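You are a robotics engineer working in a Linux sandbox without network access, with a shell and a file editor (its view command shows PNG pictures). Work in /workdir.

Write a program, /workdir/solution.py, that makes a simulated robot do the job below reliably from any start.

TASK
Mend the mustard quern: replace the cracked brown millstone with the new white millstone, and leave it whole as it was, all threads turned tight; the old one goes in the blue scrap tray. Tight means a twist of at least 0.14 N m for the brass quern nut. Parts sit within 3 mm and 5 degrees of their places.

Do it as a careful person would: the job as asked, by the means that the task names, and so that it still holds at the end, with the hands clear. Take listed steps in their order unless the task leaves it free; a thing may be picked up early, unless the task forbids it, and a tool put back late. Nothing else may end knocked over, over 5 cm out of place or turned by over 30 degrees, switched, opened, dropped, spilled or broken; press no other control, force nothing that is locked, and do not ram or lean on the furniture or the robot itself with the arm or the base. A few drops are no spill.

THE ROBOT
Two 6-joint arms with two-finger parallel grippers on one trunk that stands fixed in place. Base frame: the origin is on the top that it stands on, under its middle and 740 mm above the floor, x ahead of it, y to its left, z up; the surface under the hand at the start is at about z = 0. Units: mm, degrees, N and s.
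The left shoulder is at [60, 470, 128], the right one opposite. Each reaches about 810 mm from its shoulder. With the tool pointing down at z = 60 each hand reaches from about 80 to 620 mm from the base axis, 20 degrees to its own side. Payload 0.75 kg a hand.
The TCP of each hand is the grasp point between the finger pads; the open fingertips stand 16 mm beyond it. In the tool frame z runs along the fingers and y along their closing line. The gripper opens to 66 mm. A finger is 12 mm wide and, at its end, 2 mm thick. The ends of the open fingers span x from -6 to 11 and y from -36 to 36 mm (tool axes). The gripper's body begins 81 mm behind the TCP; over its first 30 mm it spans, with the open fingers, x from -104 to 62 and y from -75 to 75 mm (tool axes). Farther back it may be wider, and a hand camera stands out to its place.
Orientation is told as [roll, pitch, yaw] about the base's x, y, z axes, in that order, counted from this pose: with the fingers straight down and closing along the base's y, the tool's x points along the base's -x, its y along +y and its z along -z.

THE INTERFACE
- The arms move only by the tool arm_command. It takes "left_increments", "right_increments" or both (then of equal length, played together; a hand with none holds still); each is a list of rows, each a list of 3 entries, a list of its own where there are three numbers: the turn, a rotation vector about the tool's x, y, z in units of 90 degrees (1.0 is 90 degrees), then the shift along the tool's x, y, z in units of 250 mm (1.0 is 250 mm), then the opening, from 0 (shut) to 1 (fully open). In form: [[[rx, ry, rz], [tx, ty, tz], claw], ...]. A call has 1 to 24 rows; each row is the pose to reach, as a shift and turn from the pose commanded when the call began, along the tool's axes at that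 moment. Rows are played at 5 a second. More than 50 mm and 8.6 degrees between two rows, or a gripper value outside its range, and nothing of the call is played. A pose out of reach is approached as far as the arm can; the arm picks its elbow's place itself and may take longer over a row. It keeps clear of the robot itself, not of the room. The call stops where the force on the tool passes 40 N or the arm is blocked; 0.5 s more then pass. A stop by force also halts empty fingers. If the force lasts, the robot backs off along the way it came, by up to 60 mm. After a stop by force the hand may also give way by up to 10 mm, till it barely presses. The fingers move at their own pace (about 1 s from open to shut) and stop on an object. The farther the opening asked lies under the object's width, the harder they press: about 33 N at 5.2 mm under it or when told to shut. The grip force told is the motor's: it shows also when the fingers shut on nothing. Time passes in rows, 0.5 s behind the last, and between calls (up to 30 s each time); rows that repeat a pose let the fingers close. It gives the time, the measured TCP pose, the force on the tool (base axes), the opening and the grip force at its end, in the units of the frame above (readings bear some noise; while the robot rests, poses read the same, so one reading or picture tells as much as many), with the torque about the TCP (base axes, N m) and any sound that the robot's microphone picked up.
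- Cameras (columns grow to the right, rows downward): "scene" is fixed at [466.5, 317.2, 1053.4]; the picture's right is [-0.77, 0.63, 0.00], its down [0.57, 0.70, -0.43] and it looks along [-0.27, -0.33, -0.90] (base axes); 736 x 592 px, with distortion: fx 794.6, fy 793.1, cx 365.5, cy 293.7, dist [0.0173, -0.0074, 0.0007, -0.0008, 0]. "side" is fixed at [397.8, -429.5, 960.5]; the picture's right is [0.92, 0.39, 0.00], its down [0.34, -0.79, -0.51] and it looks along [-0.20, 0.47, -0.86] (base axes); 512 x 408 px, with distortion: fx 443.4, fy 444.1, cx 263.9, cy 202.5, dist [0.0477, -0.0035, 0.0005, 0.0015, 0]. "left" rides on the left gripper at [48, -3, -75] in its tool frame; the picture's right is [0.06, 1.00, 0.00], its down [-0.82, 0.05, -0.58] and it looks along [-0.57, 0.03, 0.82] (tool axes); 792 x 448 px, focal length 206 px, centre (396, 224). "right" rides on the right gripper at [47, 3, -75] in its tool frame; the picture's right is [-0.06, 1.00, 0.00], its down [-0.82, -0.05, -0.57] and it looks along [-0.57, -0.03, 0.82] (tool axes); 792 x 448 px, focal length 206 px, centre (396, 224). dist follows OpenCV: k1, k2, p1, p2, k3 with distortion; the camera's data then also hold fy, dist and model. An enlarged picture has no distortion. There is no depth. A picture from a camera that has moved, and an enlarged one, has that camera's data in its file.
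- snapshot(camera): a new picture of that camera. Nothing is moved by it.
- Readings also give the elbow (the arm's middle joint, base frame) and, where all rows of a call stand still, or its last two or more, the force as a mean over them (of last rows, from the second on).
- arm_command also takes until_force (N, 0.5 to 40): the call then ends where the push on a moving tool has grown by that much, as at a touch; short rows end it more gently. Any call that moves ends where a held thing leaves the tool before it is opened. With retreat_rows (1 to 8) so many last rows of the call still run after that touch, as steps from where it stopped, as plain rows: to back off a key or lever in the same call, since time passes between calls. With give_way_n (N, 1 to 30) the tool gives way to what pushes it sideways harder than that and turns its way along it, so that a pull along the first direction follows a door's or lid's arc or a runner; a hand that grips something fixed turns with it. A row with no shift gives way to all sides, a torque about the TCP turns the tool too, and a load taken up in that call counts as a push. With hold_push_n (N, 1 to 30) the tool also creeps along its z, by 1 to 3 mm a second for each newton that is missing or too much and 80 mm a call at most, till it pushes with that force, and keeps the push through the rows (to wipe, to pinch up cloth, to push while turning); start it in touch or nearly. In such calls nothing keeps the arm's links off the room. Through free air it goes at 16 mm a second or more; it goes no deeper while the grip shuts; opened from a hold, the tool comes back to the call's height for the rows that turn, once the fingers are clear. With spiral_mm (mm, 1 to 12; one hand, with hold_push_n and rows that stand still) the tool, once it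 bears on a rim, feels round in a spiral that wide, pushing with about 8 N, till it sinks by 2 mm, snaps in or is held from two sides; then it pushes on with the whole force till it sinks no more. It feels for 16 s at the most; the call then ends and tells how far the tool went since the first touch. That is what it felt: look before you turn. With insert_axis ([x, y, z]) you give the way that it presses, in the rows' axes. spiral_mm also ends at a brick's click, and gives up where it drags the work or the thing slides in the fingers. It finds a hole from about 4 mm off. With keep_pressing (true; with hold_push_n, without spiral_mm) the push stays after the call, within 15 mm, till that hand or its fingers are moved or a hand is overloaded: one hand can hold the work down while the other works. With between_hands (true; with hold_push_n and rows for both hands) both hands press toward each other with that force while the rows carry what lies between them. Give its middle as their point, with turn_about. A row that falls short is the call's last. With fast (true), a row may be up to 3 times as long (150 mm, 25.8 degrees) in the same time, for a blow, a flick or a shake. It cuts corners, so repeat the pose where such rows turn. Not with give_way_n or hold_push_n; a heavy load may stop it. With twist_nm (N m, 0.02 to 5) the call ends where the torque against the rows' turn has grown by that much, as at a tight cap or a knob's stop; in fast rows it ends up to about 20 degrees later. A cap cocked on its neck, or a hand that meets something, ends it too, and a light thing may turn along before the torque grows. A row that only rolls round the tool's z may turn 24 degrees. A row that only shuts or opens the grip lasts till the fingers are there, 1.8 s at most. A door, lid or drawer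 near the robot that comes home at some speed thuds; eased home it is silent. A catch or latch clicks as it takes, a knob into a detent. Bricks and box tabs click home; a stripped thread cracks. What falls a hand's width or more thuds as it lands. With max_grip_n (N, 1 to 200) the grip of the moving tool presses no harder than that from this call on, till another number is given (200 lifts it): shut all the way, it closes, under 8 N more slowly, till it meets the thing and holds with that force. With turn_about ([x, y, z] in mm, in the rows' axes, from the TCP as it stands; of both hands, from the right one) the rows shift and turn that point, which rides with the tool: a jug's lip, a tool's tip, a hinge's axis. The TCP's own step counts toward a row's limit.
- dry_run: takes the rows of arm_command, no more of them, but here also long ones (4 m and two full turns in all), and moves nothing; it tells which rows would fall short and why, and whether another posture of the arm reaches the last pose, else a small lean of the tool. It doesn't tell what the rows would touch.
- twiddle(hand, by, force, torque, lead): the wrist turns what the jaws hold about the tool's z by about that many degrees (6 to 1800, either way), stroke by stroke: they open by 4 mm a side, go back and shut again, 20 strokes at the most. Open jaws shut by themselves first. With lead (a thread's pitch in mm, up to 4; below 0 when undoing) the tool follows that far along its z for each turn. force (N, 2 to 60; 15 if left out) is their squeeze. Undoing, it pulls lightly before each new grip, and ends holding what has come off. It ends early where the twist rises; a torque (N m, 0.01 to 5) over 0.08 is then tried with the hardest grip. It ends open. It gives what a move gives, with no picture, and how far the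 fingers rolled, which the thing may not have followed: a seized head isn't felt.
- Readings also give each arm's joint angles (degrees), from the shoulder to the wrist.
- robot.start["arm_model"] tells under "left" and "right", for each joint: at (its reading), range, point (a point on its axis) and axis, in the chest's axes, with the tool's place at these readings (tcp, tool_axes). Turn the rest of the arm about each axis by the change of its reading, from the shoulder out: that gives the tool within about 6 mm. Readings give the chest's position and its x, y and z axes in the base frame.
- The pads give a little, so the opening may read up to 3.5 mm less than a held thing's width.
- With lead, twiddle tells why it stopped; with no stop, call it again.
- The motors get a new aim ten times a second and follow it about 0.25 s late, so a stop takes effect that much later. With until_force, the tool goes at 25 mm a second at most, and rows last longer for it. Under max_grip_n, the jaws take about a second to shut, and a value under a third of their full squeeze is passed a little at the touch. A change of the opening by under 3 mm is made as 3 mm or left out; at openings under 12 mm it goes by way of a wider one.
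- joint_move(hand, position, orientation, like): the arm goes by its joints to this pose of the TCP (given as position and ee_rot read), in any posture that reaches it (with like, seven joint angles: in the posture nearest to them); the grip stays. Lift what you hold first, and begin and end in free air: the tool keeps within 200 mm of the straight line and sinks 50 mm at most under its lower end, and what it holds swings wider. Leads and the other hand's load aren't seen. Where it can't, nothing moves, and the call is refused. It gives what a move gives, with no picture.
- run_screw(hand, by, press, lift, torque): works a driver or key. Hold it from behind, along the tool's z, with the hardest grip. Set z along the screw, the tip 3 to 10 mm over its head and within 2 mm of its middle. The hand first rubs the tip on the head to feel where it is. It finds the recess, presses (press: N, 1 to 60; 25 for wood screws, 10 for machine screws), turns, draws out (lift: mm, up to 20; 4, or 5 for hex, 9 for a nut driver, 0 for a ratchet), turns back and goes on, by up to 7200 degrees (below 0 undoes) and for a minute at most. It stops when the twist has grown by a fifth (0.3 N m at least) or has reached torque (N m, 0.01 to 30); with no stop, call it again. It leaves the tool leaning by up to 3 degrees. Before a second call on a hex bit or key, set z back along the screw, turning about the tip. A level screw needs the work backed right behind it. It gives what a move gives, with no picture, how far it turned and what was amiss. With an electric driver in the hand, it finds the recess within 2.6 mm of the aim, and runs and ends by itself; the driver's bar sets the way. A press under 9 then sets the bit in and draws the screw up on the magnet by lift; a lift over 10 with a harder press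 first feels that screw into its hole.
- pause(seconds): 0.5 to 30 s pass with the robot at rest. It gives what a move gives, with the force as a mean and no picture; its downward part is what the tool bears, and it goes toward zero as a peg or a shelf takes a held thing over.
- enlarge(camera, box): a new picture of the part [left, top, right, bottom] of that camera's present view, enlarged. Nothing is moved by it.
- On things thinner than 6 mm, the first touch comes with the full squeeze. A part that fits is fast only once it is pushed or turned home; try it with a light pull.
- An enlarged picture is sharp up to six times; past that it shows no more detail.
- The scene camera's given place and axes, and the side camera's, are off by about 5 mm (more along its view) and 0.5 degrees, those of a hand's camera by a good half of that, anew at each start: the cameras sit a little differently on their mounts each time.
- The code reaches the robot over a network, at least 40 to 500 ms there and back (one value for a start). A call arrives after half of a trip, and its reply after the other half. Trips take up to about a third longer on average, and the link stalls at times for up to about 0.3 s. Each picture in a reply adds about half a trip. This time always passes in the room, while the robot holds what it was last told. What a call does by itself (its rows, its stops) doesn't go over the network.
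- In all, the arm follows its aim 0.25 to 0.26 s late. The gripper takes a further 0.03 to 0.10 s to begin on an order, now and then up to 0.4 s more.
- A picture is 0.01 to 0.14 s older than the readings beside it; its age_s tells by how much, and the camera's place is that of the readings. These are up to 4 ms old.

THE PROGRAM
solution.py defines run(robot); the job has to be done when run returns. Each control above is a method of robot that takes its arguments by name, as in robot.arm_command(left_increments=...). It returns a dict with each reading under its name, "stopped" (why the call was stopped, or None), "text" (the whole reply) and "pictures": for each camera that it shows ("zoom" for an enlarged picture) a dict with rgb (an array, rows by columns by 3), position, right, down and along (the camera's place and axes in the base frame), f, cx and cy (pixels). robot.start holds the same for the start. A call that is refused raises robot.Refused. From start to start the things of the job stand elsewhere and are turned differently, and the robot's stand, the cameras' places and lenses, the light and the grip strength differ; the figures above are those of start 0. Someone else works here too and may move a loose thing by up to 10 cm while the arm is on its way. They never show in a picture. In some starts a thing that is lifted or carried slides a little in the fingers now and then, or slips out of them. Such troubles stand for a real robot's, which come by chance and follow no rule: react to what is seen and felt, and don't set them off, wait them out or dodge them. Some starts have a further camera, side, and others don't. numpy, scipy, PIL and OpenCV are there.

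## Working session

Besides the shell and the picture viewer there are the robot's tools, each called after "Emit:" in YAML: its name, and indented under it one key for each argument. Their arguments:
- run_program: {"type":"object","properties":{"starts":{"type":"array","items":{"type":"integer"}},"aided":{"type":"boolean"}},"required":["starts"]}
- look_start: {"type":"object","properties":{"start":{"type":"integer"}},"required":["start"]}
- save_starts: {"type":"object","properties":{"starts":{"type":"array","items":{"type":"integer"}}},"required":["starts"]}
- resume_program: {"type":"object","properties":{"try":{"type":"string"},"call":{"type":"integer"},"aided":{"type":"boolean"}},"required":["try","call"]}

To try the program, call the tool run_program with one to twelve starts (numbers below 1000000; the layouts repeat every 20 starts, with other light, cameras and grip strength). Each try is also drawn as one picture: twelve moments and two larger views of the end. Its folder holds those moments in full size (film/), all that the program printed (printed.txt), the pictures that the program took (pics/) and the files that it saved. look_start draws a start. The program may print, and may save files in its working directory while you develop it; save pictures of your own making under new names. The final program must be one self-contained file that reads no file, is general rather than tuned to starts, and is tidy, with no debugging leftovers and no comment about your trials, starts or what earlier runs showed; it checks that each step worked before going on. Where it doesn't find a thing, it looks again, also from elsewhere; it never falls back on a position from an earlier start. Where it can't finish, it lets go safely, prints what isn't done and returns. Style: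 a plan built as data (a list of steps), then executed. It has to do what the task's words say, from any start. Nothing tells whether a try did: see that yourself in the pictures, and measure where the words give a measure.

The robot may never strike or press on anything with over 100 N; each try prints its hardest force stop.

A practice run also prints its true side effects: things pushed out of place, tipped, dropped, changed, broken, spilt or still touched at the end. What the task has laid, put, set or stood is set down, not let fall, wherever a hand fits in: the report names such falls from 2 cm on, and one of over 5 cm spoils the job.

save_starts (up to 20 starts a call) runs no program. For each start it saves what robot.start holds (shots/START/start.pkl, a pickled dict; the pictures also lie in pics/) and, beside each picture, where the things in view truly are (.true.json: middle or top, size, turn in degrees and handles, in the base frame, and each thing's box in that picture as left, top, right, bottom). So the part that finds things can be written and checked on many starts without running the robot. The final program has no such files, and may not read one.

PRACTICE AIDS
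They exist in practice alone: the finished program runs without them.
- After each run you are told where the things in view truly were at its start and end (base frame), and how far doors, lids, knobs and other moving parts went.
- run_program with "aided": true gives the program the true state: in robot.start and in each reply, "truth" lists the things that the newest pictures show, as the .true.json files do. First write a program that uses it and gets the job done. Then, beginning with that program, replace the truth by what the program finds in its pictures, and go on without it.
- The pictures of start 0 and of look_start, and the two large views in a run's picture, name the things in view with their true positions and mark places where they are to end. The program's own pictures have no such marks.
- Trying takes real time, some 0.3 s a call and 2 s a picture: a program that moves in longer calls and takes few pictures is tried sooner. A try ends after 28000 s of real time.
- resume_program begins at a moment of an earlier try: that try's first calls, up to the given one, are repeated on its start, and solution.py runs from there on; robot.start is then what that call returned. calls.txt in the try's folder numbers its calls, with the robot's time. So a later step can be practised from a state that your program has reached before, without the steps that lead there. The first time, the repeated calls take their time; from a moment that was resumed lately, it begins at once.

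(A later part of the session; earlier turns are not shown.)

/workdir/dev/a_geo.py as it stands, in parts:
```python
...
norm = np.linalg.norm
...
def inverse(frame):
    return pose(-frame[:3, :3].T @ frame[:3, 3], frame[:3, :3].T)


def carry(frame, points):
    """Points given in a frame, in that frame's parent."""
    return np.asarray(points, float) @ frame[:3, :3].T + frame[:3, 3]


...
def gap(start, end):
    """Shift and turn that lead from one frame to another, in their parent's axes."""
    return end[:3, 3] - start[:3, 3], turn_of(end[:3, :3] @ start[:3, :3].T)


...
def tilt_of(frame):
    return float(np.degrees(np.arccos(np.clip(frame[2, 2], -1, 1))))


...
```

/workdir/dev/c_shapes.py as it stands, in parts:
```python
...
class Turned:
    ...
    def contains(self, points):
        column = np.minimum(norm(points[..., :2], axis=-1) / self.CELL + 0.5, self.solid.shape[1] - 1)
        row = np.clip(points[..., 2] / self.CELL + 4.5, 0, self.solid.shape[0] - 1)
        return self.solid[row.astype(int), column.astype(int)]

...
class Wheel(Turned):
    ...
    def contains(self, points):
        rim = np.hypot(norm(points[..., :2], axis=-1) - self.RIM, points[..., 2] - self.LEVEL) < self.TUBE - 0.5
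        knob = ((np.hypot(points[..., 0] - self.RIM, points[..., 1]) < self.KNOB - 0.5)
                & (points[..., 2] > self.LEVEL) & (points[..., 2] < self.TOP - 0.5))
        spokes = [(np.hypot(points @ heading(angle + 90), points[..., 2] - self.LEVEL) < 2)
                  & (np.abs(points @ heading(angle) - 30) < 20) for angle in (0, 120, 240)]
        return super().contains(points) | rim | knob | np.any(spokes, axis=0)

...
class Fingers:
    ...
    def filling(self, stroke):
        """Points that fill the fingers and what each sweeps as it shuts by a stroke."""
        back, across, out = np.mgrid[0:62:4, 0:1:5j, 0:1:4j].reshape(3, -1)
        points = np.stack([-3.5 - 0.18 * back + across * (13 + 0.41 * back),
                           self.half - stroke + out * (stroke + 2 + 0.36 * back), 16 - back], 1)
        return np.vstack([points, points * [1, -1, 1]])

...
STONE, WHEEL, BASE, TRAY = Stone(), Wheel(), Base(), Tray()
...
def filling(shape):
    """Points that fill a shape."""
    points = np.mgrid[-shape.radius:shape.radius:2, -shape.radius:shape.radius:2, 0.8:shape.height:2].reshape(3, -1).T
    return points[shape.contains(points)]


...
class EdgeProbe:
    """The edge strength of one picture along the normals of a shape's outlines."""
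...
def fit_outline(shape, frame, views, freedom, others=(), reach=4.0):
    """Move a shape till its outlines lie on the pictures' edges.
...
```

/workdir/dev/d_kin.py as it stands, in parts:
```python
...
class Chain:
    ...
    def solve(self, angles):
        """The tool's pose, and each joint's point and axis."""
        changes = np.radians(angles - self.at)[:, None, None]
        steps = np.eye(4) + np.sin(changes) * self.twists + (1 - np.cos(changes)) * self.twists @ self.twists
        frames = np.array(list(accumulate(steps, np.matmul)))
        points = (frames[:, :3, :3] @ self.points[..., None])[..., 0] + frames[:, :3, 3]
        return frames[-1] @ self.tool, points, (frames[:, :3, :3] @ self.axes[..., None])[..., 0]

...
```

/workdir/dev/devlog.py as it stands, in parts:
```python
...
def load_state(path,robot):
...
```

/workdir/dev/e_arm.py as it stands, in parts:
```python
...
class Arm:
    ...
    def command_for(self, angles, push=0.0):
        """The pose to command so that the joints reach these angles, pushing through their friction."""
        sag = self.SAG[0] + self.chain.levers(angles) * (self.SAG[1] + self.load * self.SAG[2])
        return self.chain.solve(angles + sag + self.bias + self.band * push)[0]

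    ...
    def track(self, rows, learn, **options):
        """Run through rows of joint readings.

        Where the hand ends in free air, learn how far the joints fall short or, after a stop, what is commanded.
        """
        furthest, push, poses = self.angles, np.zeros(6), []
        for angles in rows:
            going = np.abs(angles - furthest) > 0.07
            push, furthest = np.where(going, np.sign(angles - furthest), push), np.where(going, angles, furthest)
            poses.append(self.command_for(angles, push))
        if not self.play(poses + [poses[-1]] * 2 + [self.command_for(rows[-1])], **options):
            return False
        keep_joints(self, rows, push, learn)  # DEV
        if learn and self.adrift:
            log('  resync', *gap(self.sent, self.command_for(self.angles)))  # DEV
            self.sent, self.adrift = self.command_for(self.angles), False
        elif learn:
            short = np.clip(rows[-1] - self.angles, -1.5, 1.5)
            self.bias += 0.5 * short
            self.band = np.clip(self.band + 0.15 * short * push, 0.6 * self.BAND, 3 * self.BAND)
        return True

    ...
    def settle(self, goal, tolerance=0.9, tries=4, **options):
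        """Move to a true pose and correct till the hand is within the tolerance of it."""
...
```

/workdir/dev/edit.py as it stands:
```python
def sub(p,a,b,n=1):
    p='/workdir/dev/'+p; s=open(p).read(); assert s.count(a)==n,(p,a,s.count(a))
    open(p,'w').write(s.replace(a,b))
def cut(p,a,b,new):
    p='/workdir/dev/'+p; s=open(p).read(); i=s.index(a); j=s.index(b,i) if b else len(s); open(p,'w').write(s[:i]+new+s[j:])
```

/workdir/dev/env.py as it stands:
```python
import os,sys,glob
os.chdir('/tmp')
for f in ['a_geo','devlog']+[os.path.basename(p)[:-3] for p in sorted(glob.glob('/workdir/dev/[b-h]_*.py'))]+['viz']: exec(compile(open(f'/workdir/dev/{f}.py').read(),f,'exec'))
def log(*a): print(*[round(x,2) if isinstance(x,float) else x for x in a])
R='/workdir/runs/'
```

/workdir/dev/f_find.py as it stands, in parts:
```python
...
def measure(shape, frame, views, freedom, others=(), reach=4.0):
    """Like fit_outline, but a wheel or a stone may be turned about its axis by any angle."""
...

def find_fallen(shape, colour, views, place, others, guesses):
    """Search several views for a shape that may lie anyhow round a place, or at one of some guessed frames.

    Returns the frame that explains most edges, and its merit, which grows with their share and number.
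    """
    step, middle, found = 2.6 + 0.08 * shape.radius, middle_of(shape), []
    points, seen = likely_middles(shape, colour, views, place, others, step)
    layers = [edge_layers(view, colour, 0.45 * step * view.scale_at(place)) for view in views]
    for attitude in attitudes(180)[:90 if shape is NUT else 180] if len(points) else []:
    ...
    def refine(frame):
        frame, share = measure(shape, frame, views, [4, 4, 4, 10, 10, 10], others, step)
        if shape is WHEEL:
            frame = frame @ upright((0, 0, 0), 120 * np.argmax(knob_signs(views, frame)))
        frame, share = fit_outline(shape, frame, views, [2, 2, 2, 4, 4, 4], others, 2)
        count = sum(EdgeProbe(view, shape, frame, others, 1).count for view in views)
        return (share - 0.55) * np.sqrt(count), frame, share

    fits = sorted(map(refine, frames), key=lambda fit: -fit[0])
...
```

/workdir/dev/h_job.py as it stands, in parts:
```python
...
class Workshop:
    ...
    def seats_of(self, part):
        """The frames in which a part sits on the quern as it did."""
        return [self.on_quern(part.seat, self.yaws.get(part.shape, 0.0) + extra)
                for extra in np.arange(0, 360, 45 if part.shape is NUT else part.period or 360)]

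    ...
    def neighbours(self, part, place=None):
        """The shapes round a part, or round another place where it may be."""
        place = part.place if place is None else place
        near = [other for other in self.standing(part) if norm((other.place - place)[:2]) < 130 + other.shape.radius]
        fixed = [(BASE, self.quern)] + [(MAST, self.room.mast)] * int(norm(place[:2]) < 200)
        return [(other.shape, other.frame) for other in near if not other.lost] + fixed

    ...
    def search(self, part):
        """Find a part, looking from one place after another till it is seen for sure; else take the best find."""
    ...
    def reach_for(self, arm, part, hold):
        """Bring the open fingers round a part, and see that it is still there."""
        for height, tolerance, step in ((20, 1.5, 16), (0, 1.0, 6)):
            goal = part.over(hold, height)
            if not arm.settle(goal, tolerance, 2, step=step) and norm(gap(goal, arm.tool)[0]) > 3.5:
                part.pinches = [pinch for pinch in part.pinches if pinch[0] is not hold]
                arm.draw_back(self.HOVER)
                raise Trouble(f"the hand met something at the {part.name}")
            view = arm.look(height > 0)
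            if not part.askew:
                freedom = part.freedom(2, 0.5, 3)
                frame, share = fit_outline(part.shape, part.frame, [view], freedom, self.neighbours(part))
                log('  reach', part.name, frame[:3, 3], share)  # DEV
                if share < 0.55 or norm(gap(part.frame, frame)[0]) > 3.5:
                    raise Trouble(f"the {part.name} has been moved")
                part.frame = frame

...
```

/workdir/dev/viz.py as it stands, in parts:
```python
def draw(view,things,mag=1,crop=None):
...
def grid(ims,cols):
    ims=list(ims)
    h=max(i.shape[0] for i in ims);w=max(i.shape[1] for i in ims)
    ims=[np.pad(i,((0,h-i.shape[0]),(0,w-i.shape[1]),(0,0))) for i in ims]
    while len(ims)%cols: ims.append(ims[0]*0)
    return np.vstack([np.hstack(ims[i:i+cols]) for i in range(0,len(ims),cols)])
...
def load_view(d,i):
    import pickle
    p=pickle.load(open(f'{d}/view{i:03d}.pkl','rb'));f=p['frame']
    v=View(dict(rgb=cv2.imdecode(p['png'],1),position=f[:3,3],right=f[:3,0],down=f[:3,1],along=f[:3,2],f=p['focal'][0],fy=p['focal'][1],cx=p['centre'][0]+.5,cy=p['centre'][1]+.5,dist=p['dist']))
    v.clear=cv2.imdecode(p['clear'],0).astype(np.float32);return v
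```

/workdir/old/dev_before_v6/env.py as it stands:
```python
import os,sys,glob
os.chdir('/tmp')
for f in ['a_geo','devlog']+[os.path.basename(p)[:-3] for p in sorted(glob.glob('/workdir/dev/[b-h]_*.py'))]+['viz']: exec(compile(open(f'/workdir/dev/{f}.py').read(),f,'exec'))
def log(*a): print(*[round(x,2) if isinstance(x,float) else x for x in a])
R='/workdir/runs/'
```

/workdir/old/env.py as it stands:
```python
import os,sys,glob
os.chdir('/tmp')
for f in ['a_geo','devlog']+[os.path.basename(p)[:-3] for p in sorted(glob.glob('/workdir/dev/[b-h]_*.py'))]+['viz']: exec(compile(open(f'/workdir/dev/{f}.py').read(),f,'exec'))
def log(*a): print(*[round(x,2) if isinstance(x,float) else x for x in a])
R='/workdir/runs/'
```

```bash
cd /workdir && sed -n 1,74p dev/devlog.py; cat dev/viz.py | head -60; ls runs/081_start471/*.pkl | head -60 | tr '\n' ' '
```

```text
import pickle, time
np.set_printoptions(precision=2,suppress=True,linewidth=220)
_LOG=open('log.txt','a'); _VIEWS=[]
def log(*a):
    print(*[round(x,2) if isinstance(x,float) else x for x in a],file=_LOG,flush=True)
def keep_view(v):
    _VIEWS.append(1)
    pickle.dump(dict(png=cv2.imencode('.png',v.rgb.astype(np.uint8))[1],frame=v.frame,focal=v.focal,centre=v.centre,dist=v.dist,clear=cv2.imencode('.png',v.clear.astype(np.uint8))[1]),open('view%03d.pkl'%len(_VIEWS),'wb'))
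    log('  view',len(_VIEWS))
import os, io
class Counted:
    def __init__(s,robot,n=0): s.__dict__.update(_r=robot,n=n,start=robot.start,Refused=robot.Refused,last=None)
    def __getattr__(s,name):
        f=getattr(s._r,name)
        def g(**k):
            s.n+=1; s.last=f(**k); return s.last
        return g
def _named():
    return {k:v for k,v in globals().items() if (isinstance(v,type) and v.__module__==__name__) or (k.isupper() and type(v).__module__==__name__) or (callable(v) and getattr(v,'__module__',0)==__name__)}
def save_state(obj,robot,tag):
    ids={id(v):k for k,v in _named().items()}; ids[id(robot)]='@robot'
    class P(pickle.Pickler):
        def persistent_id(s,o):
            if isinstance(o,np.ndarray) and o.shape==(920,1240,3): return '@points'
            if isinstance(o,np.ndarray) and o.shape==(920,1240):
                import hashlib; h='map_'+hashlib.md5(o.tobytes()).hexdigest()[:8]+'.npy'
                if not os.path.exists(h): np.save(h,o.astype(np.float16))
                return '@'+h
            return ids.get(id(o))
        def reducer_override(s,o):
            if isinstance(o,View):
                d={k:v for k,v in o.__dict__.items() if k!='maps'}; d['rgb']=o.rgb.astype(np.uint8); d['clear']=o.clear.astype(np.uint8)
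                return _unview,(d,)
            return NotImplemented
    P(open(f'state_{tag}.pkl','wb')).dump((robot.n,len(_VIEWS),obj)); log('== STATE',tag,'call',robot.n)
def _unview(d):
    v=View.__new__(View); v.__dict__.update(d); v.rgb=v.rgb.astype(np.float32); v.clear=v.clear.astype(np.float32); return v
def load_state(path,robot):
    class U(pickle.Unpickler):
        def persistent_load(s,k):
            if k=='@robot': return robot
            if k=='@points': return TableMap().points
            if k.startswith('@map'): return np.load(os.path.join(os.path.dirname(path),k[1:])).astype(np.float32)
            return globals()[k]
    n,v,obj=U(open(path,'rb')).load()
    if robot is not None: robot.n=n
    return obj
def resumed(robot):
    if robot.start.get('time_s',1)>0:
        st=load_state([l for l in open('/workdir/dev/resume.txt').read().split() if l.split('start')[-1].split('/')[0].split('_')[0]==os.getcwd().split('start')[-1].split('_')[0]][-1],robot)
        for k,p in make_parts().items():
            o=st[0].parts[k];o.__dict__={**o.__dict__,**{a:b for a,b in p.__dict__.items() if a not in ('frame','lost','askew','mounted','has_fallen') or a not in o.__dict__}}
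            if o.__dict__.pop('dropped',0): o.lost=True
        upgrade(st[0])
        if os.path.exists('/workdir/dev/foreign.txt'):
            for a in st[0].arms:
                a.take(robot.start); a.sent=a.command_for(a.angles); a.adrift=True; a.claw=1.0; a.part=None
            st[0].resting=set(); n=st[0].parts[open('/workdir/dev/foreign.txt').read().strip()]; n.lost=n.has_fallen=True
        return st
def truth(robot,fresh=False,only=''):
    r=robot.snapshot(camera='scene') if fresh or 'truth' not in (robot.last or {}) else robot.last
    log('  TRUTH',*['%s %d,%d,%d y%d t%d |'%({'new':'NEW','yel':'COV','red':'WHL','bra':'NUT','cra':'OLD'}.get(t['name'][:3],t['name']),*t['centre'],t['yaw'],t['tilt']) for t in r.get('truth',[]) if 'centre' in t and 'leaf' not in t['name'] and 'tray' not in t['name'] and (not only or any(o in t['name'] for o in only.split()))])
def tell(a,t):
    r=a.reply;s=a.side;log(t,r['time_s'],'tool',a.tool[:3,3],'w',a.width,r[s+'_gripper_force'],'F',a.force,r[s+'_ft_torque'],r['stopped'] or '',*[l for l in r['text'].split('\n') if not l.startswith(('left_','right_','chest','time')) and 'joints allow' not in l])
def zoom_at(robot,sc,p,half=75):
    c=sc.project(p);h=half*sc.scale_at(p)
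    v=View(robot.enlarge(camera='scene',box=[max(0,int(c[0]-h*1.24)),max(0,int(c[1]-h)),min(736,int(c[0]+h*1.24)),min(592,int(c[1]+h))])['pictures']['zoom']);keep_view(v);return v
def held_truth(a):
    if not a.part: return
    key={'brass nut':'bra','hand wheel':'red','cover':'yel','cracked millstone':'cra','white millstone':'new'}[a.part.name]
    for t in a.reply.get('truth',[]):
        if t['name'].startswith(key):
            f=a.tool@a.in_hand; c=carry(f,Z*a.part.shape.height/2)
            log('    held',a.reply['time_s'],'z %.0f'%f[2,3],'true-est',(np.array(t['centre'])-c).round(0),'tilt',t['tilt'],'%.0f'%tilt_of(f),'w',a.width)
def draw(view,things,mag=1,crop=None):
    im=np.ascontiguousarray((255*(np.clip(view.rgb,0,255)/255)**.8).astype(np.uint8)[...,::-1])
    im=cv2.resize(im,None,fx=mag,fy=mag,interpolation=cv2.INTER_CUBIC);allp=[]
    for i,(sh,fr) in enumerate(things):
        p=EdgeProbe(view,sh,fr,[t for j,t in enumerate(things) if j!=i],2)
        if p.count:
            allp.append(p.pixels)
            for x in p.pixels: cv2.circle(im,tuple(((x+.5)*mag*16-8).astype(int)),16,[(255,255,0),(255,0,255),(0,255,0),(0,0,255)][i%4],-1,cv2.LINE_AA,4)
    if crop and allp:
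        a=np.vstack(allp);c=((a.min(0)+a.max(0))/2*mag).astype(int)
        im=np.pad(im,((crop,crop),(crop,crop),(0,0)))[c[1]+crop//2:c[1]+crop//2+crop,c[0]+crop//2:c[0]+crop//2+crop]
    return im
def grid(ims,cols):
    ims=list(ims)
    h=max(i.shape[0] for i in ims);w=max(i.shape[1] for i in ims)
    ims=[np.pad(i,((0,h-i.shape[0]),(0,w-i.shape[1]),(0,0))) for i in ims]
    while len(ims)%cols: ims.append(ims[0]*0)
    return np.vstack([np.hstack(ims[i:i+cols]) for i in range(0,len(ims),cols)])
def refine_dims(shape,data):
    """data: list of (view,frame,others): per outline group solve radial and axial change"""
    G={}
    for v,fr,oth in data:
        p=EdgeProbe(v,shape,fr,oth,3)
        if not p.count: continue
        off,w,near=p.pulls(np.zeros(6),1.2)
        rad=unit((p.points-fr[:3,3])-np.outer((p.points-fr[:3,3])@fr[:3,2],fr[:3,2]))
        J=np.c_[(p.jacobian[:,:3]*rad).sum(1),p.jacobian[:,:3]@fr[:3,2]]
        for g in set(p.group): k=p.group==g;G.setdefault(g,[]).append(np.c_[J[k],off[k],w[k],near[k]])
    for g in sorted(G):
        A=np.vstack(G[g]);w=np.sqrt(A[:,3]);x=np.linalg.solve((A[:,:2]*w[:,None]).T@(A[:,:2]*w[:,None])+np.eye(2)*.3,(A[:,:2]*w[:,None]).T@(A[:,2]*w))
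        print('   ',g,len(A),'dr,dz',x.round(1),'near %.2f w %.2f'%(A[:,4].mean(),A[:,3].mean()))
np.set_printoptions(precision=2,suppress=True,linewidth=200)
def load_view(d,i):
    import pickle
    p=pickle.load(open(f'{d}/view{i:03d}.pkl','rb'));f=p['frame']
    v=View(dict(rgb=cv2.imdecode(p['png'],1),position=f[:3,3],right=f[:3,0],down=f[:3,1],along=f[:3,2],f=p['focal'][0],fy=p['focal'][1],cx=p['centre'][0]+.5,cy=p['centre'][1]+.5,dist=p['dist']))
    v.clear=cv2.imdecode(p['clear'],0).astype(np.float32);return v
runs/081_start471/state_1.pkl runs/081_start471/state_2.pkl runs/081_start471/state_3.pkl runs/081_start471/state_4.pkl runs/081_start471/state_5.pkl runs/081_start471/state_6.pkl runs/081_start471/state_7.pkl runs/081_start471/state_c100.pkl runs/081_start471/state_c214.pkl runs/081_start471/state_c254.pkl runs/081_start471/state_c269.pkl runs/081_start471/state_c284.pkl runs/081_start471/state_c299.pkl runs/081_start471/state_c314.pkl runs/081_start471/state_c329.pkl runs/081_start471/state_c344.pkl runs/081_start471/state_c359.pkl runs/081_start471/state_c374.pkl runs/081_start471/view001.pkl runs/081_start471/view002.pkl runs/081_start471/view003.pkl runs/081_start471/view004.pkl runs/081_start471/view005.pkl runs/081_start471/view006.pkl runs/081_start471/view007.pkl runs/081_start471/view008.pkl runs/081_start471/view009.pkl runs/081_start471/view010.pkl runs/081_start471/view011.pkl runs/081_start471/view012.pkl runs/081_start471/view013.pkl runs/081_start471/view014.pkl runs/081_start471/view015.pkl runs/081_start471/view016.pkl runs/081_start471/view017.pkl runs/081_start471/view018.pkl runs/081_start471/view019.pkl runs/081_start471/view020.pkl runs/081_start471/view021.pkl runs/081_start471/view022.pkl runs/081_start471/view023.pkl runs/081_start471/view024.pkl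 runs/081_start471/view025.pkl runs/081_start471/view026.pkl runs/081_start471/view027.pkl runs/081_start471/view028.pkl runs/081_start471/view029.pkl runs/081_start471/view030.pkl runs/081_start471/view031.pkl runs/081_start471/view032.pkl runs/081_start471/view033.pkl runs/081_start471/view034.pkl runs/081_start471/view035.pkl runs/081_start471/view036.pkl runs/081_start471/view037.pkl runs/081_start471/view038.pkl runs/081_start471/view039.pkl runs/081_start471/view040.pkl runs/081_start471/view041.pkl runs/081_start471/view042.pkl 
```

```bash
cd /workdir && cat dev/c_shapes.py
```

```text
# ---------------------------------------------------------------- shapes and their outlines

def unit(vectors):
    return vectors / np.maximum(norm(vectors, axis=-1, keepdims=True), 1e-9)


def circle(radius, height, middle=(0.0, 0.0), spacing=2.5):
    """Points and tangents of a level circle."""
    angles = np.linspace(0, 2 * np.pi, max(12, int(2 * np.pi * radius / spacing)), endpoint=False)
    out = np.stack([np.cos(angles), np.sin(angles), 0 * angles], 1)
    return out * radius + [*middle, height], np.cross(Z, out)


def line(start, end, spacing=2.5):
    start, end = np.asarray(start, float), np.asarray(end, float)
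    count = max(2, int(norm(end - start) / spacing))
    shares = (np.arange(count)[:, None] + 0.5) / count
    return start + shares * (end - start), np.tile(unit(end - start), (count, 1))


def rod_flanks(start, end, radius, eye, spacing=2.5):
    """The two outlines of a round rod as seen from the eye."""
    start, end = np.asarray(start, float), np.asarray(end, float)
    axis = unit(end - start)
    toward = eye - start - axis * ((eye - start) @ axis)
    if norm(toward) < 1.5 * radius:
        return []
    share = radius / norm(toward)
    front, side = unit(toward) * share, np.cross(axis, unit(toward)) * np.sqrt(1 - share ** 2)
    return [line(start + radius * (front + s * side), end + radius * (front + s * side), spacing) for s in (-1, 1)]


class Turned:
    """A solid of revolution about z, standing on z = 0.

    section: its outline as (radius, height); rims: the circles that show as edges;
    walls: (radius, from, to) of the cylinders whose flanks show.
    """

    CELL = 0.25

    def __init__(self, section, rims, walls, spacing=2.5):
        self.section = np.array(section, float)
        self.rims, self.walls, self.spacing = rims, walls, spacing
        self.radius, self.height = self.section.max(0)
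        grid = np.zeros((np.array([self.height, self.radius]) / self.CELL).astype(int) + 9, np.uint8)
        cv2.fillPoly(grid, [np.round(self.section / self.CELL + [0, 4]).astype(np.int32)], 1)
        self.solid = cv2.erode(grid, disc(2)) > 0

    def contains(self, points):
        column = np.minimum(norm(points[..., :2], axis=-1) / self.CELL + 0.5, self.solid.shape[1] - 1)
        row = np.clip(points[..., 2] / self.CELL + 4.5, 0, self.solid.shape[0] - 1)
        return self.solid[row.astype(int), column.astype(int)]

    def outlines(self, eye):
        curves = [circle(radius, height, spacing=self.spacing) for radius, height in self.rims]
        for radius, low, high in self.walls:
            curves += rod_flanks(Z * low, Z * high, radius, eye, self.spacing)
        return curves


class Stone(Turned):
    """A millstone: a disc with a black hub and six feed holes."""

    def __init__(self):
        super().__init__([(5, 0), (50, 0), (50, 26), (14, 26), (14, 42), (5, 42)],
                         [(50, 0), (50, 26), (14, 26), (14, 42), (5, 42)], [(50, 0, 26), (14, 26, 42)])

    def outlines(self, eye):
        return super().outlines(eye) + [circle(4, 26, 21 * heading(a)[:2]) for a in range(0, 360, 60)]


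class Wheel(Turned):
    """The hand wheel: hub, rim, three spokes and a knob that lies on +x."""

    RIM, TUBE, LEVEL, KNOB, TOP = 50.1, 3.75, 30.0, 7.0, 64.0

    def __init__(self):
        super().__init__([(4.5, 0), (15, 0), (15, 36), (4.5, 36)], [(15, 36), (4.5, 36)], [(15, 0, 36)])
        self.radius, self.height = self.RIM + self.KNOB, self.TOP

    def contains(self, points):
        rim = np.hypot(norm(points[..., :2], axis=-1) - self.RIM, points[..., 2] - self.LEVEL) < self.TUBE - 0.5
        knob = ((np.hypot(points[..., 0] - self.RIM, points[..., 1]) < self.KNOB - 0.5)
                & (points[..., 2] > self.LEVEL) & (points[..., 2] < self.TOP - 0.5))
        spokes = [(np.hypot(points @ heading(angle + 90), points[..., 2] - self.LEVEL) < 2)
                  & (np.abs(points @ heading(angle) - 30) < 20) for angle in (0, 120, 240)]
        return super().contains(points) | rim | knob | np.any(spokes, axis=0)

    def outlines(self, eye):
        middles, along = circle(self.RIM, self.LEVEL)
        across = unit(np.cross(along, eye - middles))
        curves = [(middles + s * self.TUBE * across, along) for s in (-1, 1)]
        for angle in (0, 120, 240):
            curves += rod_flanks(heading(angle) * 16 + Z * self.LEVEL, heading(angle) * 46 + Z * self.LEVEL, 2.75, eye)
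        curves += rod_flanks([self.RIM + 0.7, 0, 37], [self.RIM + 0.7, 0, self.TOP - 2], self.KNOB, eye)
        if eye[2] < self.LEVEL:
            curves += [circle(15, 0), circle(4.5, 0)]
        return curves + super().outlines(eye)


class Base(Turned):
    """The quern's foot with the bed stone, the spindle and, toward -y, the spout."""

    def __init__(self):
        section = [(0, 0), (80, 0), (80, 6), (68, 6), (66, 35), (50, 35), (50, 48), (4, 48), (4, 136), (0, 136)]
        super().__init__(section, [], [])
        self.radius = 96.0

    def contains(self, points):
        spout = (np.hypot(points[..., 0], points[..., 2] - 22) < 6.5) & (np.abs(points[..., 1] + 48) < 48)
        return super().contains(points) | spout


class Tray:
    """The scrap tray, longer along x than along y."""

    HALF, OBLONG, FLOOR, WALL = 70.0, 10.0, 4.0, 3.0
    radius, height = 104.0, 30.0

    def outside(self, points):
        return np.maximum(np.abs(points[..., 0]) - self.OBLONG, np.abs(points[..., 1])) - self.HALF

    def contains(self, points):
        out = self.outside(points)
        return (out < -0.5) & (points[..., 2] < np.where(out > -self.WALL, self.height - 1, self.FLOOR))

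    def outlines(self, eye):
        curves = []
        for half, height in ((self.HALF, self.height), (self.HALF - self.WALL, self.height), (self.HALF, 0)):
            long, side = half + self.OBLONG, self.HALF - 14
            for s in (-1, 1):
                curves.append(line([-side - self.OBLONG, s * half, height], [side + self.OBLONG, s * half, height], 4))
                curves.append(line([s * long, -side, height], [s * long, side, height], 4))
        return curves


class Leaflet:
    """The instruction card, which stands like a roof with its front toward +x."""

    DEPTH, HALF, HEIGHT = 96.0, 210.0, 265.0
    CORNERS = np.array([(-DEPTH, -HALF, 0), (DEPTH, -HALF, 0), (0, -HALF, HEIGHT),
                        (-DEPTH, HALF, 0), (DEPTH, HALF, 0), (0, HALF, HEIGHT)])

    @classmethod
    def on_front(cls, across, up):
        return np.stack([cls.DEPTH * (1 - up), cls.HALF * across, cls.HEIGHT * up], -1)

    @classmethod
    def distance(cls, points):
        slope = np.abs(points[..., 0]) * cls.HEIGHT + (points[..., 2] - cls.HEIGHT) * cls.DEPTH
        return np.max([slope / np.hypot(cls.DEPTH, cls.HEIGHT), np.abs(points[..., 1]) - cls.HALF,
                       points[..., 2] - cls.HEIGHT], axis=0)


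class Fingers:
    """The two fingers at one opening, in the tool's frame."""

    def __init__(self, opening):
        self.half = opening / 2

    def contains(self, points):
        return np.zeros(points.shape[:-1], bool)

    def corners(self, side):
        """One finger's outline as the hand camera sees it, from the root of its pad round the tip."""
        corners = np.array([[-12.7, 0, -50], [-1.2, 0, 15.5], [8.8, 0, 15.5], [8.8, 2, 15.5], [19.3, 18.4, -30]])
        return (corners + Y * self.half) * [1, side, 1]

    def filling(self, stroke):
        """Points that fill the fingers and what each sweeps as it shuts by a stroke."""
        back, across, out = np.mgrid[0:62:4, 0:1:5j, 0:1:4j].reshape(3, -1)
        points = np.stack([-3.5 - 0.18 * back + across * (13 + 0.41 * back),
                           self.half - stroke + out * (stroke + 2 + 0.36 * back), 16 - back], 1)
        return np.vstack([points, points * [1, -1, 1]])

    def outlines(self, eye):
        return [line(corners[i], corners[i + 1], spacing) for corners in (self.corners(-1), self.corners(1))
                for i, spacing in ((0, 2.0), (1, 0.7), (3, 2.0))]

    def contrast(self, view, tool):
        """How much brighter it is just beside each pad than just on it, as a share of the table's brightness."""
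        grey, steps = view.rgb.mean(2), []
        for side in (-1, 1):
            edge = line(*self.corners(side)[:2])[0]
            beside, on = (sample(grey, view.project(carry(tool, edge + shift * side * Y))) for shift in (-1.5, 1.5))
            steps.append(np.median(beside - on))
        return min(steps) / np.median(grey[:len(grey) // 3])

    def free_sight(self, view, tool):
        """The pixels of a hand camera's picture that the gripper does not cover."""
        clear = np.ones(view.rgb.shape[:2], np.uint8)
        for side in (-1, 1):
            root = np.array([[24, 24, -34], [28, 50, -46], [28, 150, -60], [-100, 150, -80], [-40, 0, -80]])
            corners = np.vstack([self.corners(side), (root + Y * self.half) * [1, side, 1]])
            cv2.fillPoly(clear, [view.project(carry(tool, corners)).astype(np.int32)], 0)
        return cv2.erode(clear, disc(2 + view.focal[0] / 200)).astype(np.float32)


STONE, WHEEL, BASE, TRAY = Stone(), Wheel(), Base(), Tray()
COVER = Turned([(51, 0), (54.5, 0), (54.5, 45), (21, 45), (21, 60.5), (35.3, 75.8), (32.2, 75.8), (17.8, 60.8),
                (17.8, 42), (51, 42)],
               [(54.5, 0), (54.5, 45), (21, 45), (35.3, 75.8), (32.2, 75.6), (17.8, 60.8)], [(54.5, 0, 45)])
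MAST = Turned([(0, 0), (50, 0), (50, 45), (44, 45), (44, 62), (30, 62), (30, 110), (0, 110)],
              [(50, 0), (50, 45)], [(50, 0, 45)])
NUT = Turned([(4, 0), (13.5, 0), (13.5, 14), (4, 14)], [(13.2, 0.2), (13.6, 13.7), (4.2, 13.7)], [(13.4, 0, 14)], 1.0)


@lru_cache(None)
def filling(shape):
    """Points that fill a shape."""
    points = np.mgrid[-shape.radius:shape.radius:2, -shape.radius:shape.radius:2, 0.8:shape.height:2].reshape(3, -1).T
    return points[shape.contains(points)]


def middle_of(shape):
    return filling(shape).mean(0) * Z


class Clutter:
    """The table and some shapes at their frames."""

    def __init__(self, things):
        self.tree = cKDTree(np.vstack([carry(frame, filling(shape)) for shape, frame in things]))

    def distance(self, points, most):
        """How far points lie from all of it; what is more than the most is not told exactly."""
        return np.minimum(self.tree.query(points, distance_upper_bound=most + 2)[0] - 1.5, points[..., 2])


def hidden(points, eye, shape, frame):
    """Which points the shape at that frame hides from the eye."""
    back = inverse(frame)
    points, eye = carry(back, points), carry(back, eye)
    steps = np.concatenate([np.arange(1.0, 12, 1.0), np.arange(12, 170, 2.0)])
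    return shape.contains(points[:, None] + unit(eye - points)[:, None] * steps[:, None]).any(1)


class EdgeProbe:
    """The edge strength of one picture along the normals of a shape's outlines."""

    STEP = 0.5

    def __init__(self, view, shape, frame, others, reach):
        curves = shape.outlines(carry(inverse(frame), view.place))
        points = carry(frame, np.vstack([c[0] for c in curves]))
        tangents = np.vstack([c[1] for c in curves]) @ frame[:3, :3].T
        pixels = view.project(points)
        keep = view.inside(pixels, 4) & (sample(view.clear, pixels) > 0.99)
        for other, where in [(shape, frame), *others]:
            keep[keep] = ~hidden(points[keep], view.place, other, where)
        self.count = int(keep.sum())
        if not self.count:
            return
        points, pixels = points[keep], pixels[keep]
        self.group = np.concatenate([np.full(len(c[0]), i) for i, c in enumerate(curves)])[keep]  # DEV
        self.points, self.pixels = points, pixels  # DEV
        along = unit(view.project(points + 0.1 * tangents[keep]) - pixels)
        normals = np.stack([-along[:, 1], along[:, 0]], 1)
        self.normals = normals  # DEV
        slopes = np.stack([((view.project(points + 0.1 * axis) - pixels) * normals).sum(1) * 10
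                           for axis in (X, Y, Z)], 1)
        self.jacobian = np.hstack([slopes, np.radians(np.cross(points - frame[:3, 3], slopes))])
        self.scale = view.scale_at(points.mean(0))
        span = int((reach * self.scale + 3) / self.STEP)
        self.offsets = np.arange(-span, span + 1) * self.STEP
        spots = pixels[:, None] + normals[:, None] * self.offsets[:, None]
        soft = blur(np.sqrt(view.rgb + 12), 0.8)
        rise = sum(sample(soft, spots + (normals + s * along)[:, None])
                   - sample(soft, spots - (normals - s * along)[:, None]) for s in (-1.5, 0, 1.5)) / 3
        strength = np.sqrt((rise ** 2).sum(-1) + 2 * ((rise - rise.mean(-1, keepdims=True)) ** 2).sum(-1))
        strength *= view.inside(spots, 3) & (sample(view.clear, spots) > 0.99)
        before, at, after = strength[:, :-2], strength[:, 1:-1], strength[:, 2:]
        self.peaks = self.offsets[1:-1] + self.STEP * peak_offset(before, at, after)
        self.worth = np.where((at > before) & (at >= after) & (at > 0.35), at / (at + 1.5), 0.0)

    def support(self, changes, width):
        """How much edge lies under the outlines for each of several small changes of the pose."""
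        table = cv2.dilate(self.worth.astype(np.float32), np.ones((1, 2 * int(width * self.scale) + 1)))
        table = cv2.GaussianBlur(table, (0, 1), max(1.0, width * self.scale))
        columns = np.round((changes @ self.jacobian.T - self.offsets[1]) / self.STEP).astype(int)
        return table[np.arange(self.count), np.clip(columns, 0, table.shape[1] - 1)].sum(1)

    def pulls(self, change, width):
        """For each outline point: the offset of the edge it belongs to, and a weight."""
        sigma = max(width * self.scale, 0.8)
        expected = self.jacobian @ change
        weights = self.worth ** 2 * np.exp(-0.5 * ((self.peaks - expected[:, None]) / sigma) ** 2)
        best = weights.argmax(1)
        rows = np.arange(self.count)
        near = (np.abs(self.peaks[rows, best] - expected) < 1.5 * sigma) & (self.worth[rows, best] > 0)
        return self.peaks[rows, best], weights[rows, best] / (0.3 + (0.25 * self.scale) ** 2), near


def fit_outline(shape, frame, views, freedom, others=(), reach=4.0):
    """Move a shape till its outlines lie on the pictures' edges.

    freedom: how far each of x, y, z and the turns about them may be off (mm, degrees).
    Returns the frame and the share of its visible outline that lies on an edge.
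    """
    freedom, start, share = np.maximum(np.array(freedom, float), 1e-3), frame, 0.0
    for attempt, widths in enumerate(((1.2, 0.9, 0.7), (0.9, 0.7, 0.5, 0.5), (0.5, 0.4, 0.4))):
        probes = [EdgeProbe(view, shape, frame, others, reach + 2 if attempt == 0 else 2.5) for view in views]
        probes = [probe for probe in probes if probe.count >= 15]
        if not probes:
            return start, 0.0
        so_far, change = np.concatenate(gap(start, frame)), np.zeros(6)
        if attempt == 0:
            trials = np.random.default_rng(0).uniform(-1, 1, (3000, 6)) * np.minimum(freedom, reach)
            trials[0] = 0
            change = trials[np.argmax(sum(probe.support(trials, 0.8) for probe in probes))]
        for width in np.repeat(widths, 3):
            normal, right, hits = np.diag(freedom ** -2), -so_far / freedom ** 2, []
            for probe in probes:
                offsets, weights, near = probe.pulls(change, width)
                normal = normal + probe.jacobian.T @ (probe.jacobian * weights[:, None])
                right = right + probe.jacobian.T @ (offsets * weights)
                hits.append(near)
            change = np.linalg.solve(normal, right)
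        frame, share = moved(frame, change[:3], change[3:]), float(np.concatenate(hits).mean())
    return frame, share
```

```bash
cd /workdir && cat > /tmp/t1.py <<'EOF'
exec(open('/workdir/dev/env.py').read())
d=R+'081_start471'
shop,_=load_state(d+'/state_c254.pkl',None)
part=shop.parts['new stone']; views=[load_view(d,i) for i in range(83,88)]
others=shop.neighbours(part,part.place)
print('place',part.place,'quern',shop.quern[:3,3])
g=shop.seats_of(part)[0]
for fr,reach in (([4,4,4,10,10,10],6.6),([4,4,4,0,0,0],6.6),([5,5,5,0,0,0],6)):
    f,s=measure(STONE,g,views,fr,others,reach); print(f[:3,3],tilt_of(f),s)
    f,s=fit_outline(STONE,f,views,[2,2,2,4,4,4],others,2); print('  ',f[:3,3],tilt_of(f),s,sum(EdgeProbe(v,STONE,f,others,1).count for v in views))
for v in views: print(fit_outline(STONE,g,[v],[4,4,4,0,0,0],others,5)[0][:3,3],fit_outline(STONE,g,[v],[4,4,4,0,0,0],others,5)[1])
cv2.imwrite('/tmp/a.png',grid([draw(v,[(STONE,g),*others],1 if i==0 else 3,420) for i,v in enumerate(views)],3))
EOF
python3 /tmp/t1.py; sed -n 440,462p runs/081_start471/log.txt | grep look
```

```text
place [286.16 -92.96  98.34] quern [281.35 -87.61   1.04]
[282.52 -88.3   49.96] 2.9502553560197877 0.7611420612813371
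   [282.53 -88.31  49.97] 2.9639073844602355 0.7604456824512534 1438
[281.52 -87.69  49.26] 3.314357652130921e-05 0.7857142857142857
   [282.52 -88.3   49.95] 2.936401999910016 0.7613082811412665 1438
[281.52 -87.69  49.26] 3.311057046181443e-05 0.7864077669902912
   [282.52 -88.3   49.95] 2.937916592633862 0.7627000695894224 1438
[280.87 -87.37  50.79] 0.8518518518518519
[281.79 -87.49  51.83] 0.7849056603773585
[281.73 -88.09  50.61] 0.7992424242424242
[282.27 -88.51  50.7 ] 0.8327402135231317
[282.75 -88.02  50.83] 0.8188405797101449
  look right news [-0.83  1.37 -0.61 -0.24 -0.18  0.06] 14.37 [247.     0.71   0.38   0.51] rest [-0.15  0.35 -0.19] [-0.09 -0.11  0.05]
  look right news [-0.5   0.35 -0.05 -0.01 -0.11  0.09] 2.89 [328.     0.82   0.37   0.53] rest [-0.07  0.31  0.03] [-0.01 -0.05  0.09]
  look right news [ 0.07  0.08 -0.22  0.03  0.02  0.09] 0.99 [336.     0.93   0.45   0.46] rest [-0.11  0.09 -0.09] [0.02 0.01 0.07]
  look right news [-0.12 -0.22 -0.07 -0.07 -0.05  0.07] 1.75 [382.     0.78   0.35   0.56] rest [ 0.   -0.32 -0.1 ] [-0.07 -0.03  0.07]Traceback (most recent call last):
  File "/tmp/t1.py", line 12, in <module>
    cv2.imwrite('/tmp/a.png',grid([draw(v,[(STONE,g),*others],1 if i==0 else 3,420) for i,v in enumerate(views)],3))
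                                   ~~~~^^^^^^^^^^^^^^^^^^^^^^^^^^^^^^^^^^^^^^^^^^^^
  File "viz", line 5, in draw
    others=shop.neighbours(part,part.place)
              ~~~~~~~~~~~~^^^^^^^^^^^^^^^^^
  File "c_shapes", line 248, in __init__
    return _nx.concatenate(arrs, 0, dtype=dtype, casting=casting)
           ~~~~~~~~~~~~~~~^^^^^^^^^^^^^^^^^^^^^^^^^^^^^^^^^^^^^^^
ValueError: need at least one array to concatenate
```

View /tmp/a.png

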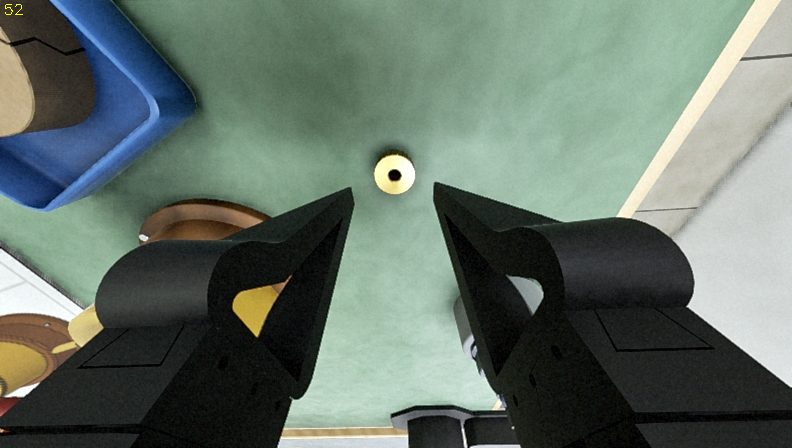

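```bash
cd /workdir && sed -i 's/\[(STONE,g),\*others\]/[(STONE,g)]/' /tmp/t1.py && python3 /tmp/t1.py >/dev/null; ls -la /tmp/a.png
```

```text
-rw-r--r-- 1 agent agent 1145436 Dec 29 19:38 /tmp/a.png
```

View /tmp/a.png

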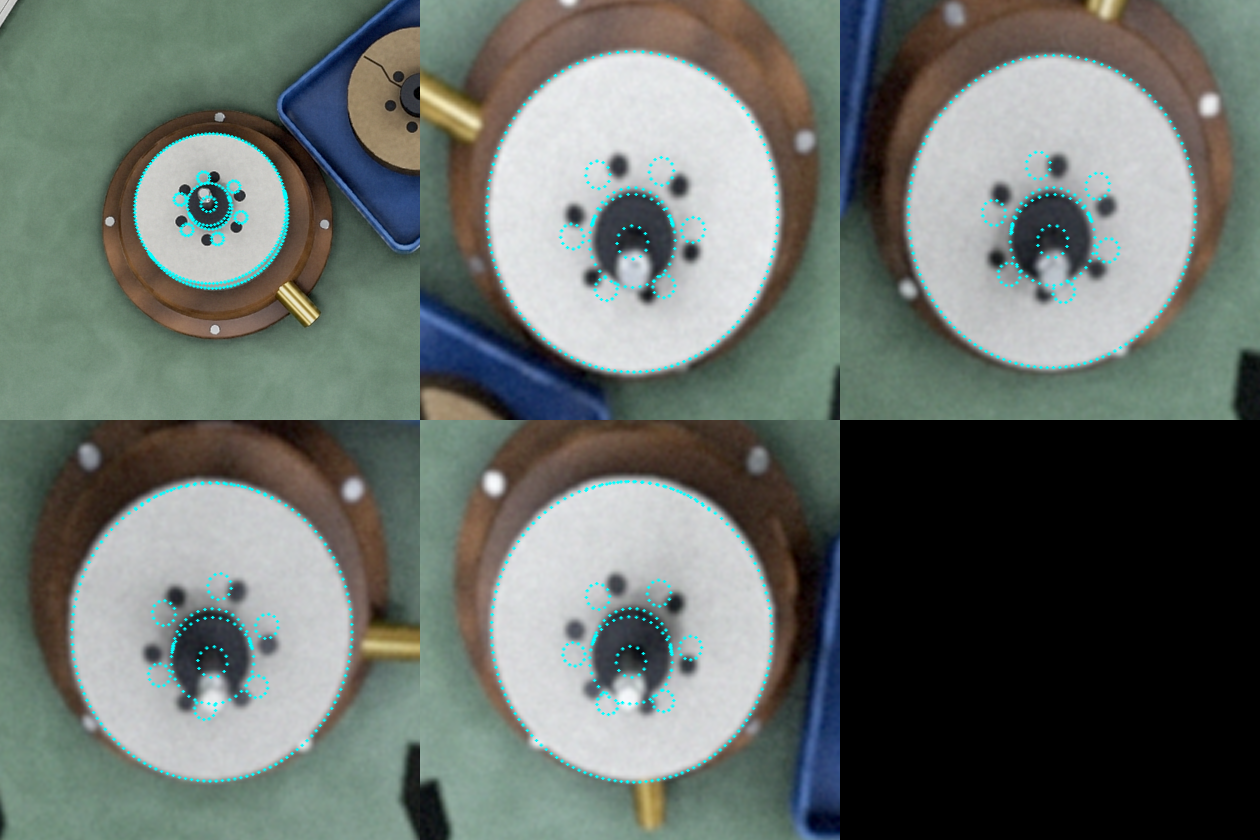

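```bash
cd /workdir && cat > /tmp/t2.py <<'EOF'
exec(open('/workdir/dev/env.py').read())
import json,re
shop,_=load_state(R+'081_start471/state_c254.pkl',None)
ch={a.side:a.chain for a in shop.arms}
rows=[]
for p in sorted(glob.glob(R+'0[5-8]*/joints.txt')):
    for l in open(p):
        d=json.loads(l)
        if not d['learn'] or d['adrift']: continue
        c=ch[d['side']]; s,v=gap(c.solve(np.array(d['goal']))[0],c.solve(np.array(d['got']))[0])
        rows.append((norm(s),norm(v),p.split('/')[3],d['side'],d['t'],d['part'],d['F']))
a=np.array([r[:2] for r in rows]); print(len(a),np.percentile(a,[50,90,99,99.9],axis=0))
for r in sorted(rows,key=lambda r:-r[0]/10-r[1]/2)[:70]:
    if '471' not in r[2]: print('%.1f %.1f'%r[:2],*r[2:])
E=[]
for p in sorted(glob.glob(R+'0[5-8]*/log.txt')):
    L=open(p).read().split('\n'); last=None
    for l in L:
        if l.startswith('    settle'): last=norm(np.array(re.search(r'\[([^\]]*)\]',l)[1].split(),float))
        if l.startswith('  reach') and last is not None: E.append((last,p.split('/')[3])); last=None
e=np.array([x[0] for x in E]); print(len(e),np.percentile(e,[50,90,99,99.9])); print([(round(x,1),n) for x,n in sorted(E)[-20:]])
EOF
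python3 /tmp/t2.py; nproc
```

```text
20779 [[ 1.42  0.25]
 [ 3.26  0.5 ]
 [ 6.08  0.86]
 [11.96  2.76]]
27.6 3.3 059_start342 right 307.1 cracked millstone [3.1, 8.8, -8.0]
12.4 1.4 080_start217 right 301.9  [0.3, -10.0, 16.4]
11.8 1.4 068_start422 right 396.3  [0.3, -0.2, -3.4]
12.4 1.2 080_start217 right 299.7  [0.6, -3.3, 13.4]
9.6 1.7 065_start412 left 324.8  [-0.1, 0.9, 0.0]
11.5 1.2 058_start326 right 758.5  [-0.2, 0.5, -0.2]
10.4 1.4 070_start432 left 284.4  [0.1, 0.4, -1.5]
8.5 1.7 074_start431 right 620.3 brass nut [-1.4, 1.4, -1.8]
9.9 1.4 069_start432 left 284.2  [2.6, -4.1, 1.5]
8.2 1.5 070_start432 left 375.1  [0.3, -0.4, -0.3]
7.2 1.6 070_start432 left 621.4  [0.9, 0.3, 0.9]
7.9 1.4 059_start342 right 327.5  [0.0, 0.6, 1.3]
6.4 1.7 062_start377 left 301.2  [1.2, -0.2, 0.2]
6.2 1.7 069_start432 left 444.1 hand wheel [0.9, 0.2, -2.4]
2.6 2.4 069_start432 left 418.9 hand wheel [-0.8, -0.4, -2.0]
10.5 0.8 062_start369 left 322.1 white millstone [4.5, -14.3, -1.5]
8.5 1.2 065_start412 left 392.7  [0.4, 1.2, -0.7]
4.8 1.9 069_start432 left 554.0 hand wheel [0.5, 1.2, -3.0]
7.3 1.4 077_start460 right 1058.9  [0.3, -0.1, 0.5]
9.3 1.0 058_start326 right 761.3  [-0.1, 0.3, -1.1]
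9.2 1.0 050_start302 right 287.5  [-0.1, 0.3, -0.7]
8.3 1.1 081_start466 left 613.7  [-1.6, 0.5, -2.0]
7.2 1.3 065_start412 left 836.1  [0.9, 0.0, 0.2]
10.0 0.8 061_start367 right 300.7 white millstone [0.6, 4.3, -6.2]
10.0 0.7 061_start366 right 314.8 white millstone [1.3, 10.8, -1.9]
9.2 0.9 080_start217 right 307.6  [-0.6, 0.7, 1.3]
8.4 1.0 058_start325 left 373.9  [2.3, -2.5, -1.5]
9.4 0.8 069_start429 left 462.1  [-1.2, 0.7, -0.1]
10.3 0.6 058_start329 left 329.8 white millstone [3.9, -13.5, -0.9]
8.7 0.9 062_start370 left 530.4 cover [-0.5, 2.0, -3.8]
8.6 0.9 065_start411 left 358.5  [-0.2, 0.5, -2.3]
9.6 0.7 065_start414 left 386.7  [1.2, -1.2, -1.4]
7.1 1.2 068_start416 right 434.2  [1.0, 1.4, -1.5]
7.0 1.2 068_start425 left 330.8  [2.9, -1.1, 5.2]
9.6 0.7 069_start429 left 419.9 white millstone [4.3, -12.7, -1.2]
11.1 0.4 065_start412 right 508.8 white millstone [-0.1, -1.3, -6.9]
7.9 1.0 068_start418 left 297.1 white millstone [-1.6, 0.9, -6.7]
9.2 0.7 068_start425 left 494.8  [0.9, -3.2, -0.1]
7.3 1.1 068_start425 left 329.1  [1.0, -1.0, 4.8]
8.5 0.8 058_start326 right 897.2  [-0.6, 1.0, 0.2]
8.9 0.7 058_start326 right 435.7 white millstone [-0.9, -3.8, -8.3]
8.6 0.8 068_start427 right 356.8 white millstone [0.3, -3.2, -8.2]
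6.9 1.1 070_start432 left 481.6  [0.9, 0.3, 1.0]
4.5 1.6 069_start432 left 670.2 hand wheel [1.2, 0.3, -1.6]
6.0 1.3 069_start432 left 454.4 hand wheel [-0.9, -0.2, -3.0]
4.4 1.6 070_start432 left 946.7  [-0.4, 1.2, -1.8]
7.9 0.9 058_start327 left 332.5 cover [-0.3, 3.3, -3.7]
2250 [ 0.98  1.75  3.3  11.13]
[(np.float64(3.6), '050_start306'), (np.float64(3.7), '065_start413'), (np.float64(3.7), '068_start425'), (np.float64(3.8), '050_start306'), (np.float64(3.8), '061_start365'), (np.float64(3.9), '062_start373'), (np.float64(3.9), '058_start326'), (np.float64(4.2), '068_start425'), (np.float64(4.2), '060_start352'), (np.float64(4.2), '050_start308'), (np.float64(4.4), '061_start366'), (np.float64(4.6), '058_start327'), (np.float64(5.8), '060_start352'), (np.float64(6.9), '058_start327'), (np.float64(6.9), '060_start352'), (np.float64(7.5), '058_start327'), (np.float64(9.8), '081_start471'), (np.float64(11.6), '081_start471'), (np.float64(14.8), '081_start471'), (np.float64(18.8), '081_start471')]
2
```

```bash
cd /workdir && python3 - <<'EOF'
exec(open('/workdir/dev/edit.py').read())
sub('e_arm.py', '''        Where the hand ends in free air, learn how far the joints fall short or, after a stop, what is commanded.
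''', '''        Where the hand ends in free air, learn how far the joints fall short or, after a stop or a wide miss, what
        is commanded.
''')
sub('e_arm.py', '''        if learn and self.adrift:
            log('  resync', *gap(self.sent, self.command_for(self.angles)))  # DEV
            self.sent, self.adrift = self.command_for(self.angles), False
''', '''        shift, vector = gap(self.sent, self.command_for(self.angles))
        missed = norm(shift) > 14 or norm(vector) > 2
        if learn and (self.adrift or missed):
            log('  resync', shift, vector, self.adrift, missed)  # DEV
            self.sent, self.adrift = self.command_for(self.angles), missed
''')
sub('h_job.py', '''            if not arm.settle(goal, tolerance, 2, step=step) and norm(gap(goal, arm.tool)[0]) > 3.5:
''', '''            leeway = 3.5 * (tolerance if arm.settle(goal, tolerance, 3, step=step) else 1)
            if norm(gap(goal, arm.tool)[0]) > leeway:
''')
sub('f_find.py', '''def find_fallen(''', '''def sunken(shape, frame, others):
    """The share of a shape's lowest points that lies deep in the table or in other shapes."""
    points = carry(frame, filling(shape))
    lowest = points[points[:, 2] < points[:, 2].min() + 3] + 6 * Z
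    inside = [other.contains(carry(inverse(where), lowest)) for other, where in others]
    return np.any([lowest[:, 2] < 0, *inside], axis=0).mean()


def find_fallen(''')
sub('f_find.py', '''        return (share - 0.55) * np.sqrt(count), frame, share
''', '''        return (share - 0.55) * np.sqrt(count) * (1 - 0.5 * sunken(shape, frame, others)), frame, share
''')
EOF
grep -h "lies " runs/0[4-8]*/log.txt | wc -l; ls runs | wc -l; for r in 050 058 059 060 061 062 064 065 068 069 070 072 081; do echo $r $(ls runs/${r}_*/view001.pkl 2>/dev/null | wc -l) $(cat runs/${r}_*/log.txt | grep -c "  lies "); done
```

```text
249
323
050 12 40
058 12 15
059 12 2
060 12 10
061 12 66
062 12 10
064 12 0
065 12 4
068 12 8
069 12 5
070 1 3
072 12 3
081 12 19
```

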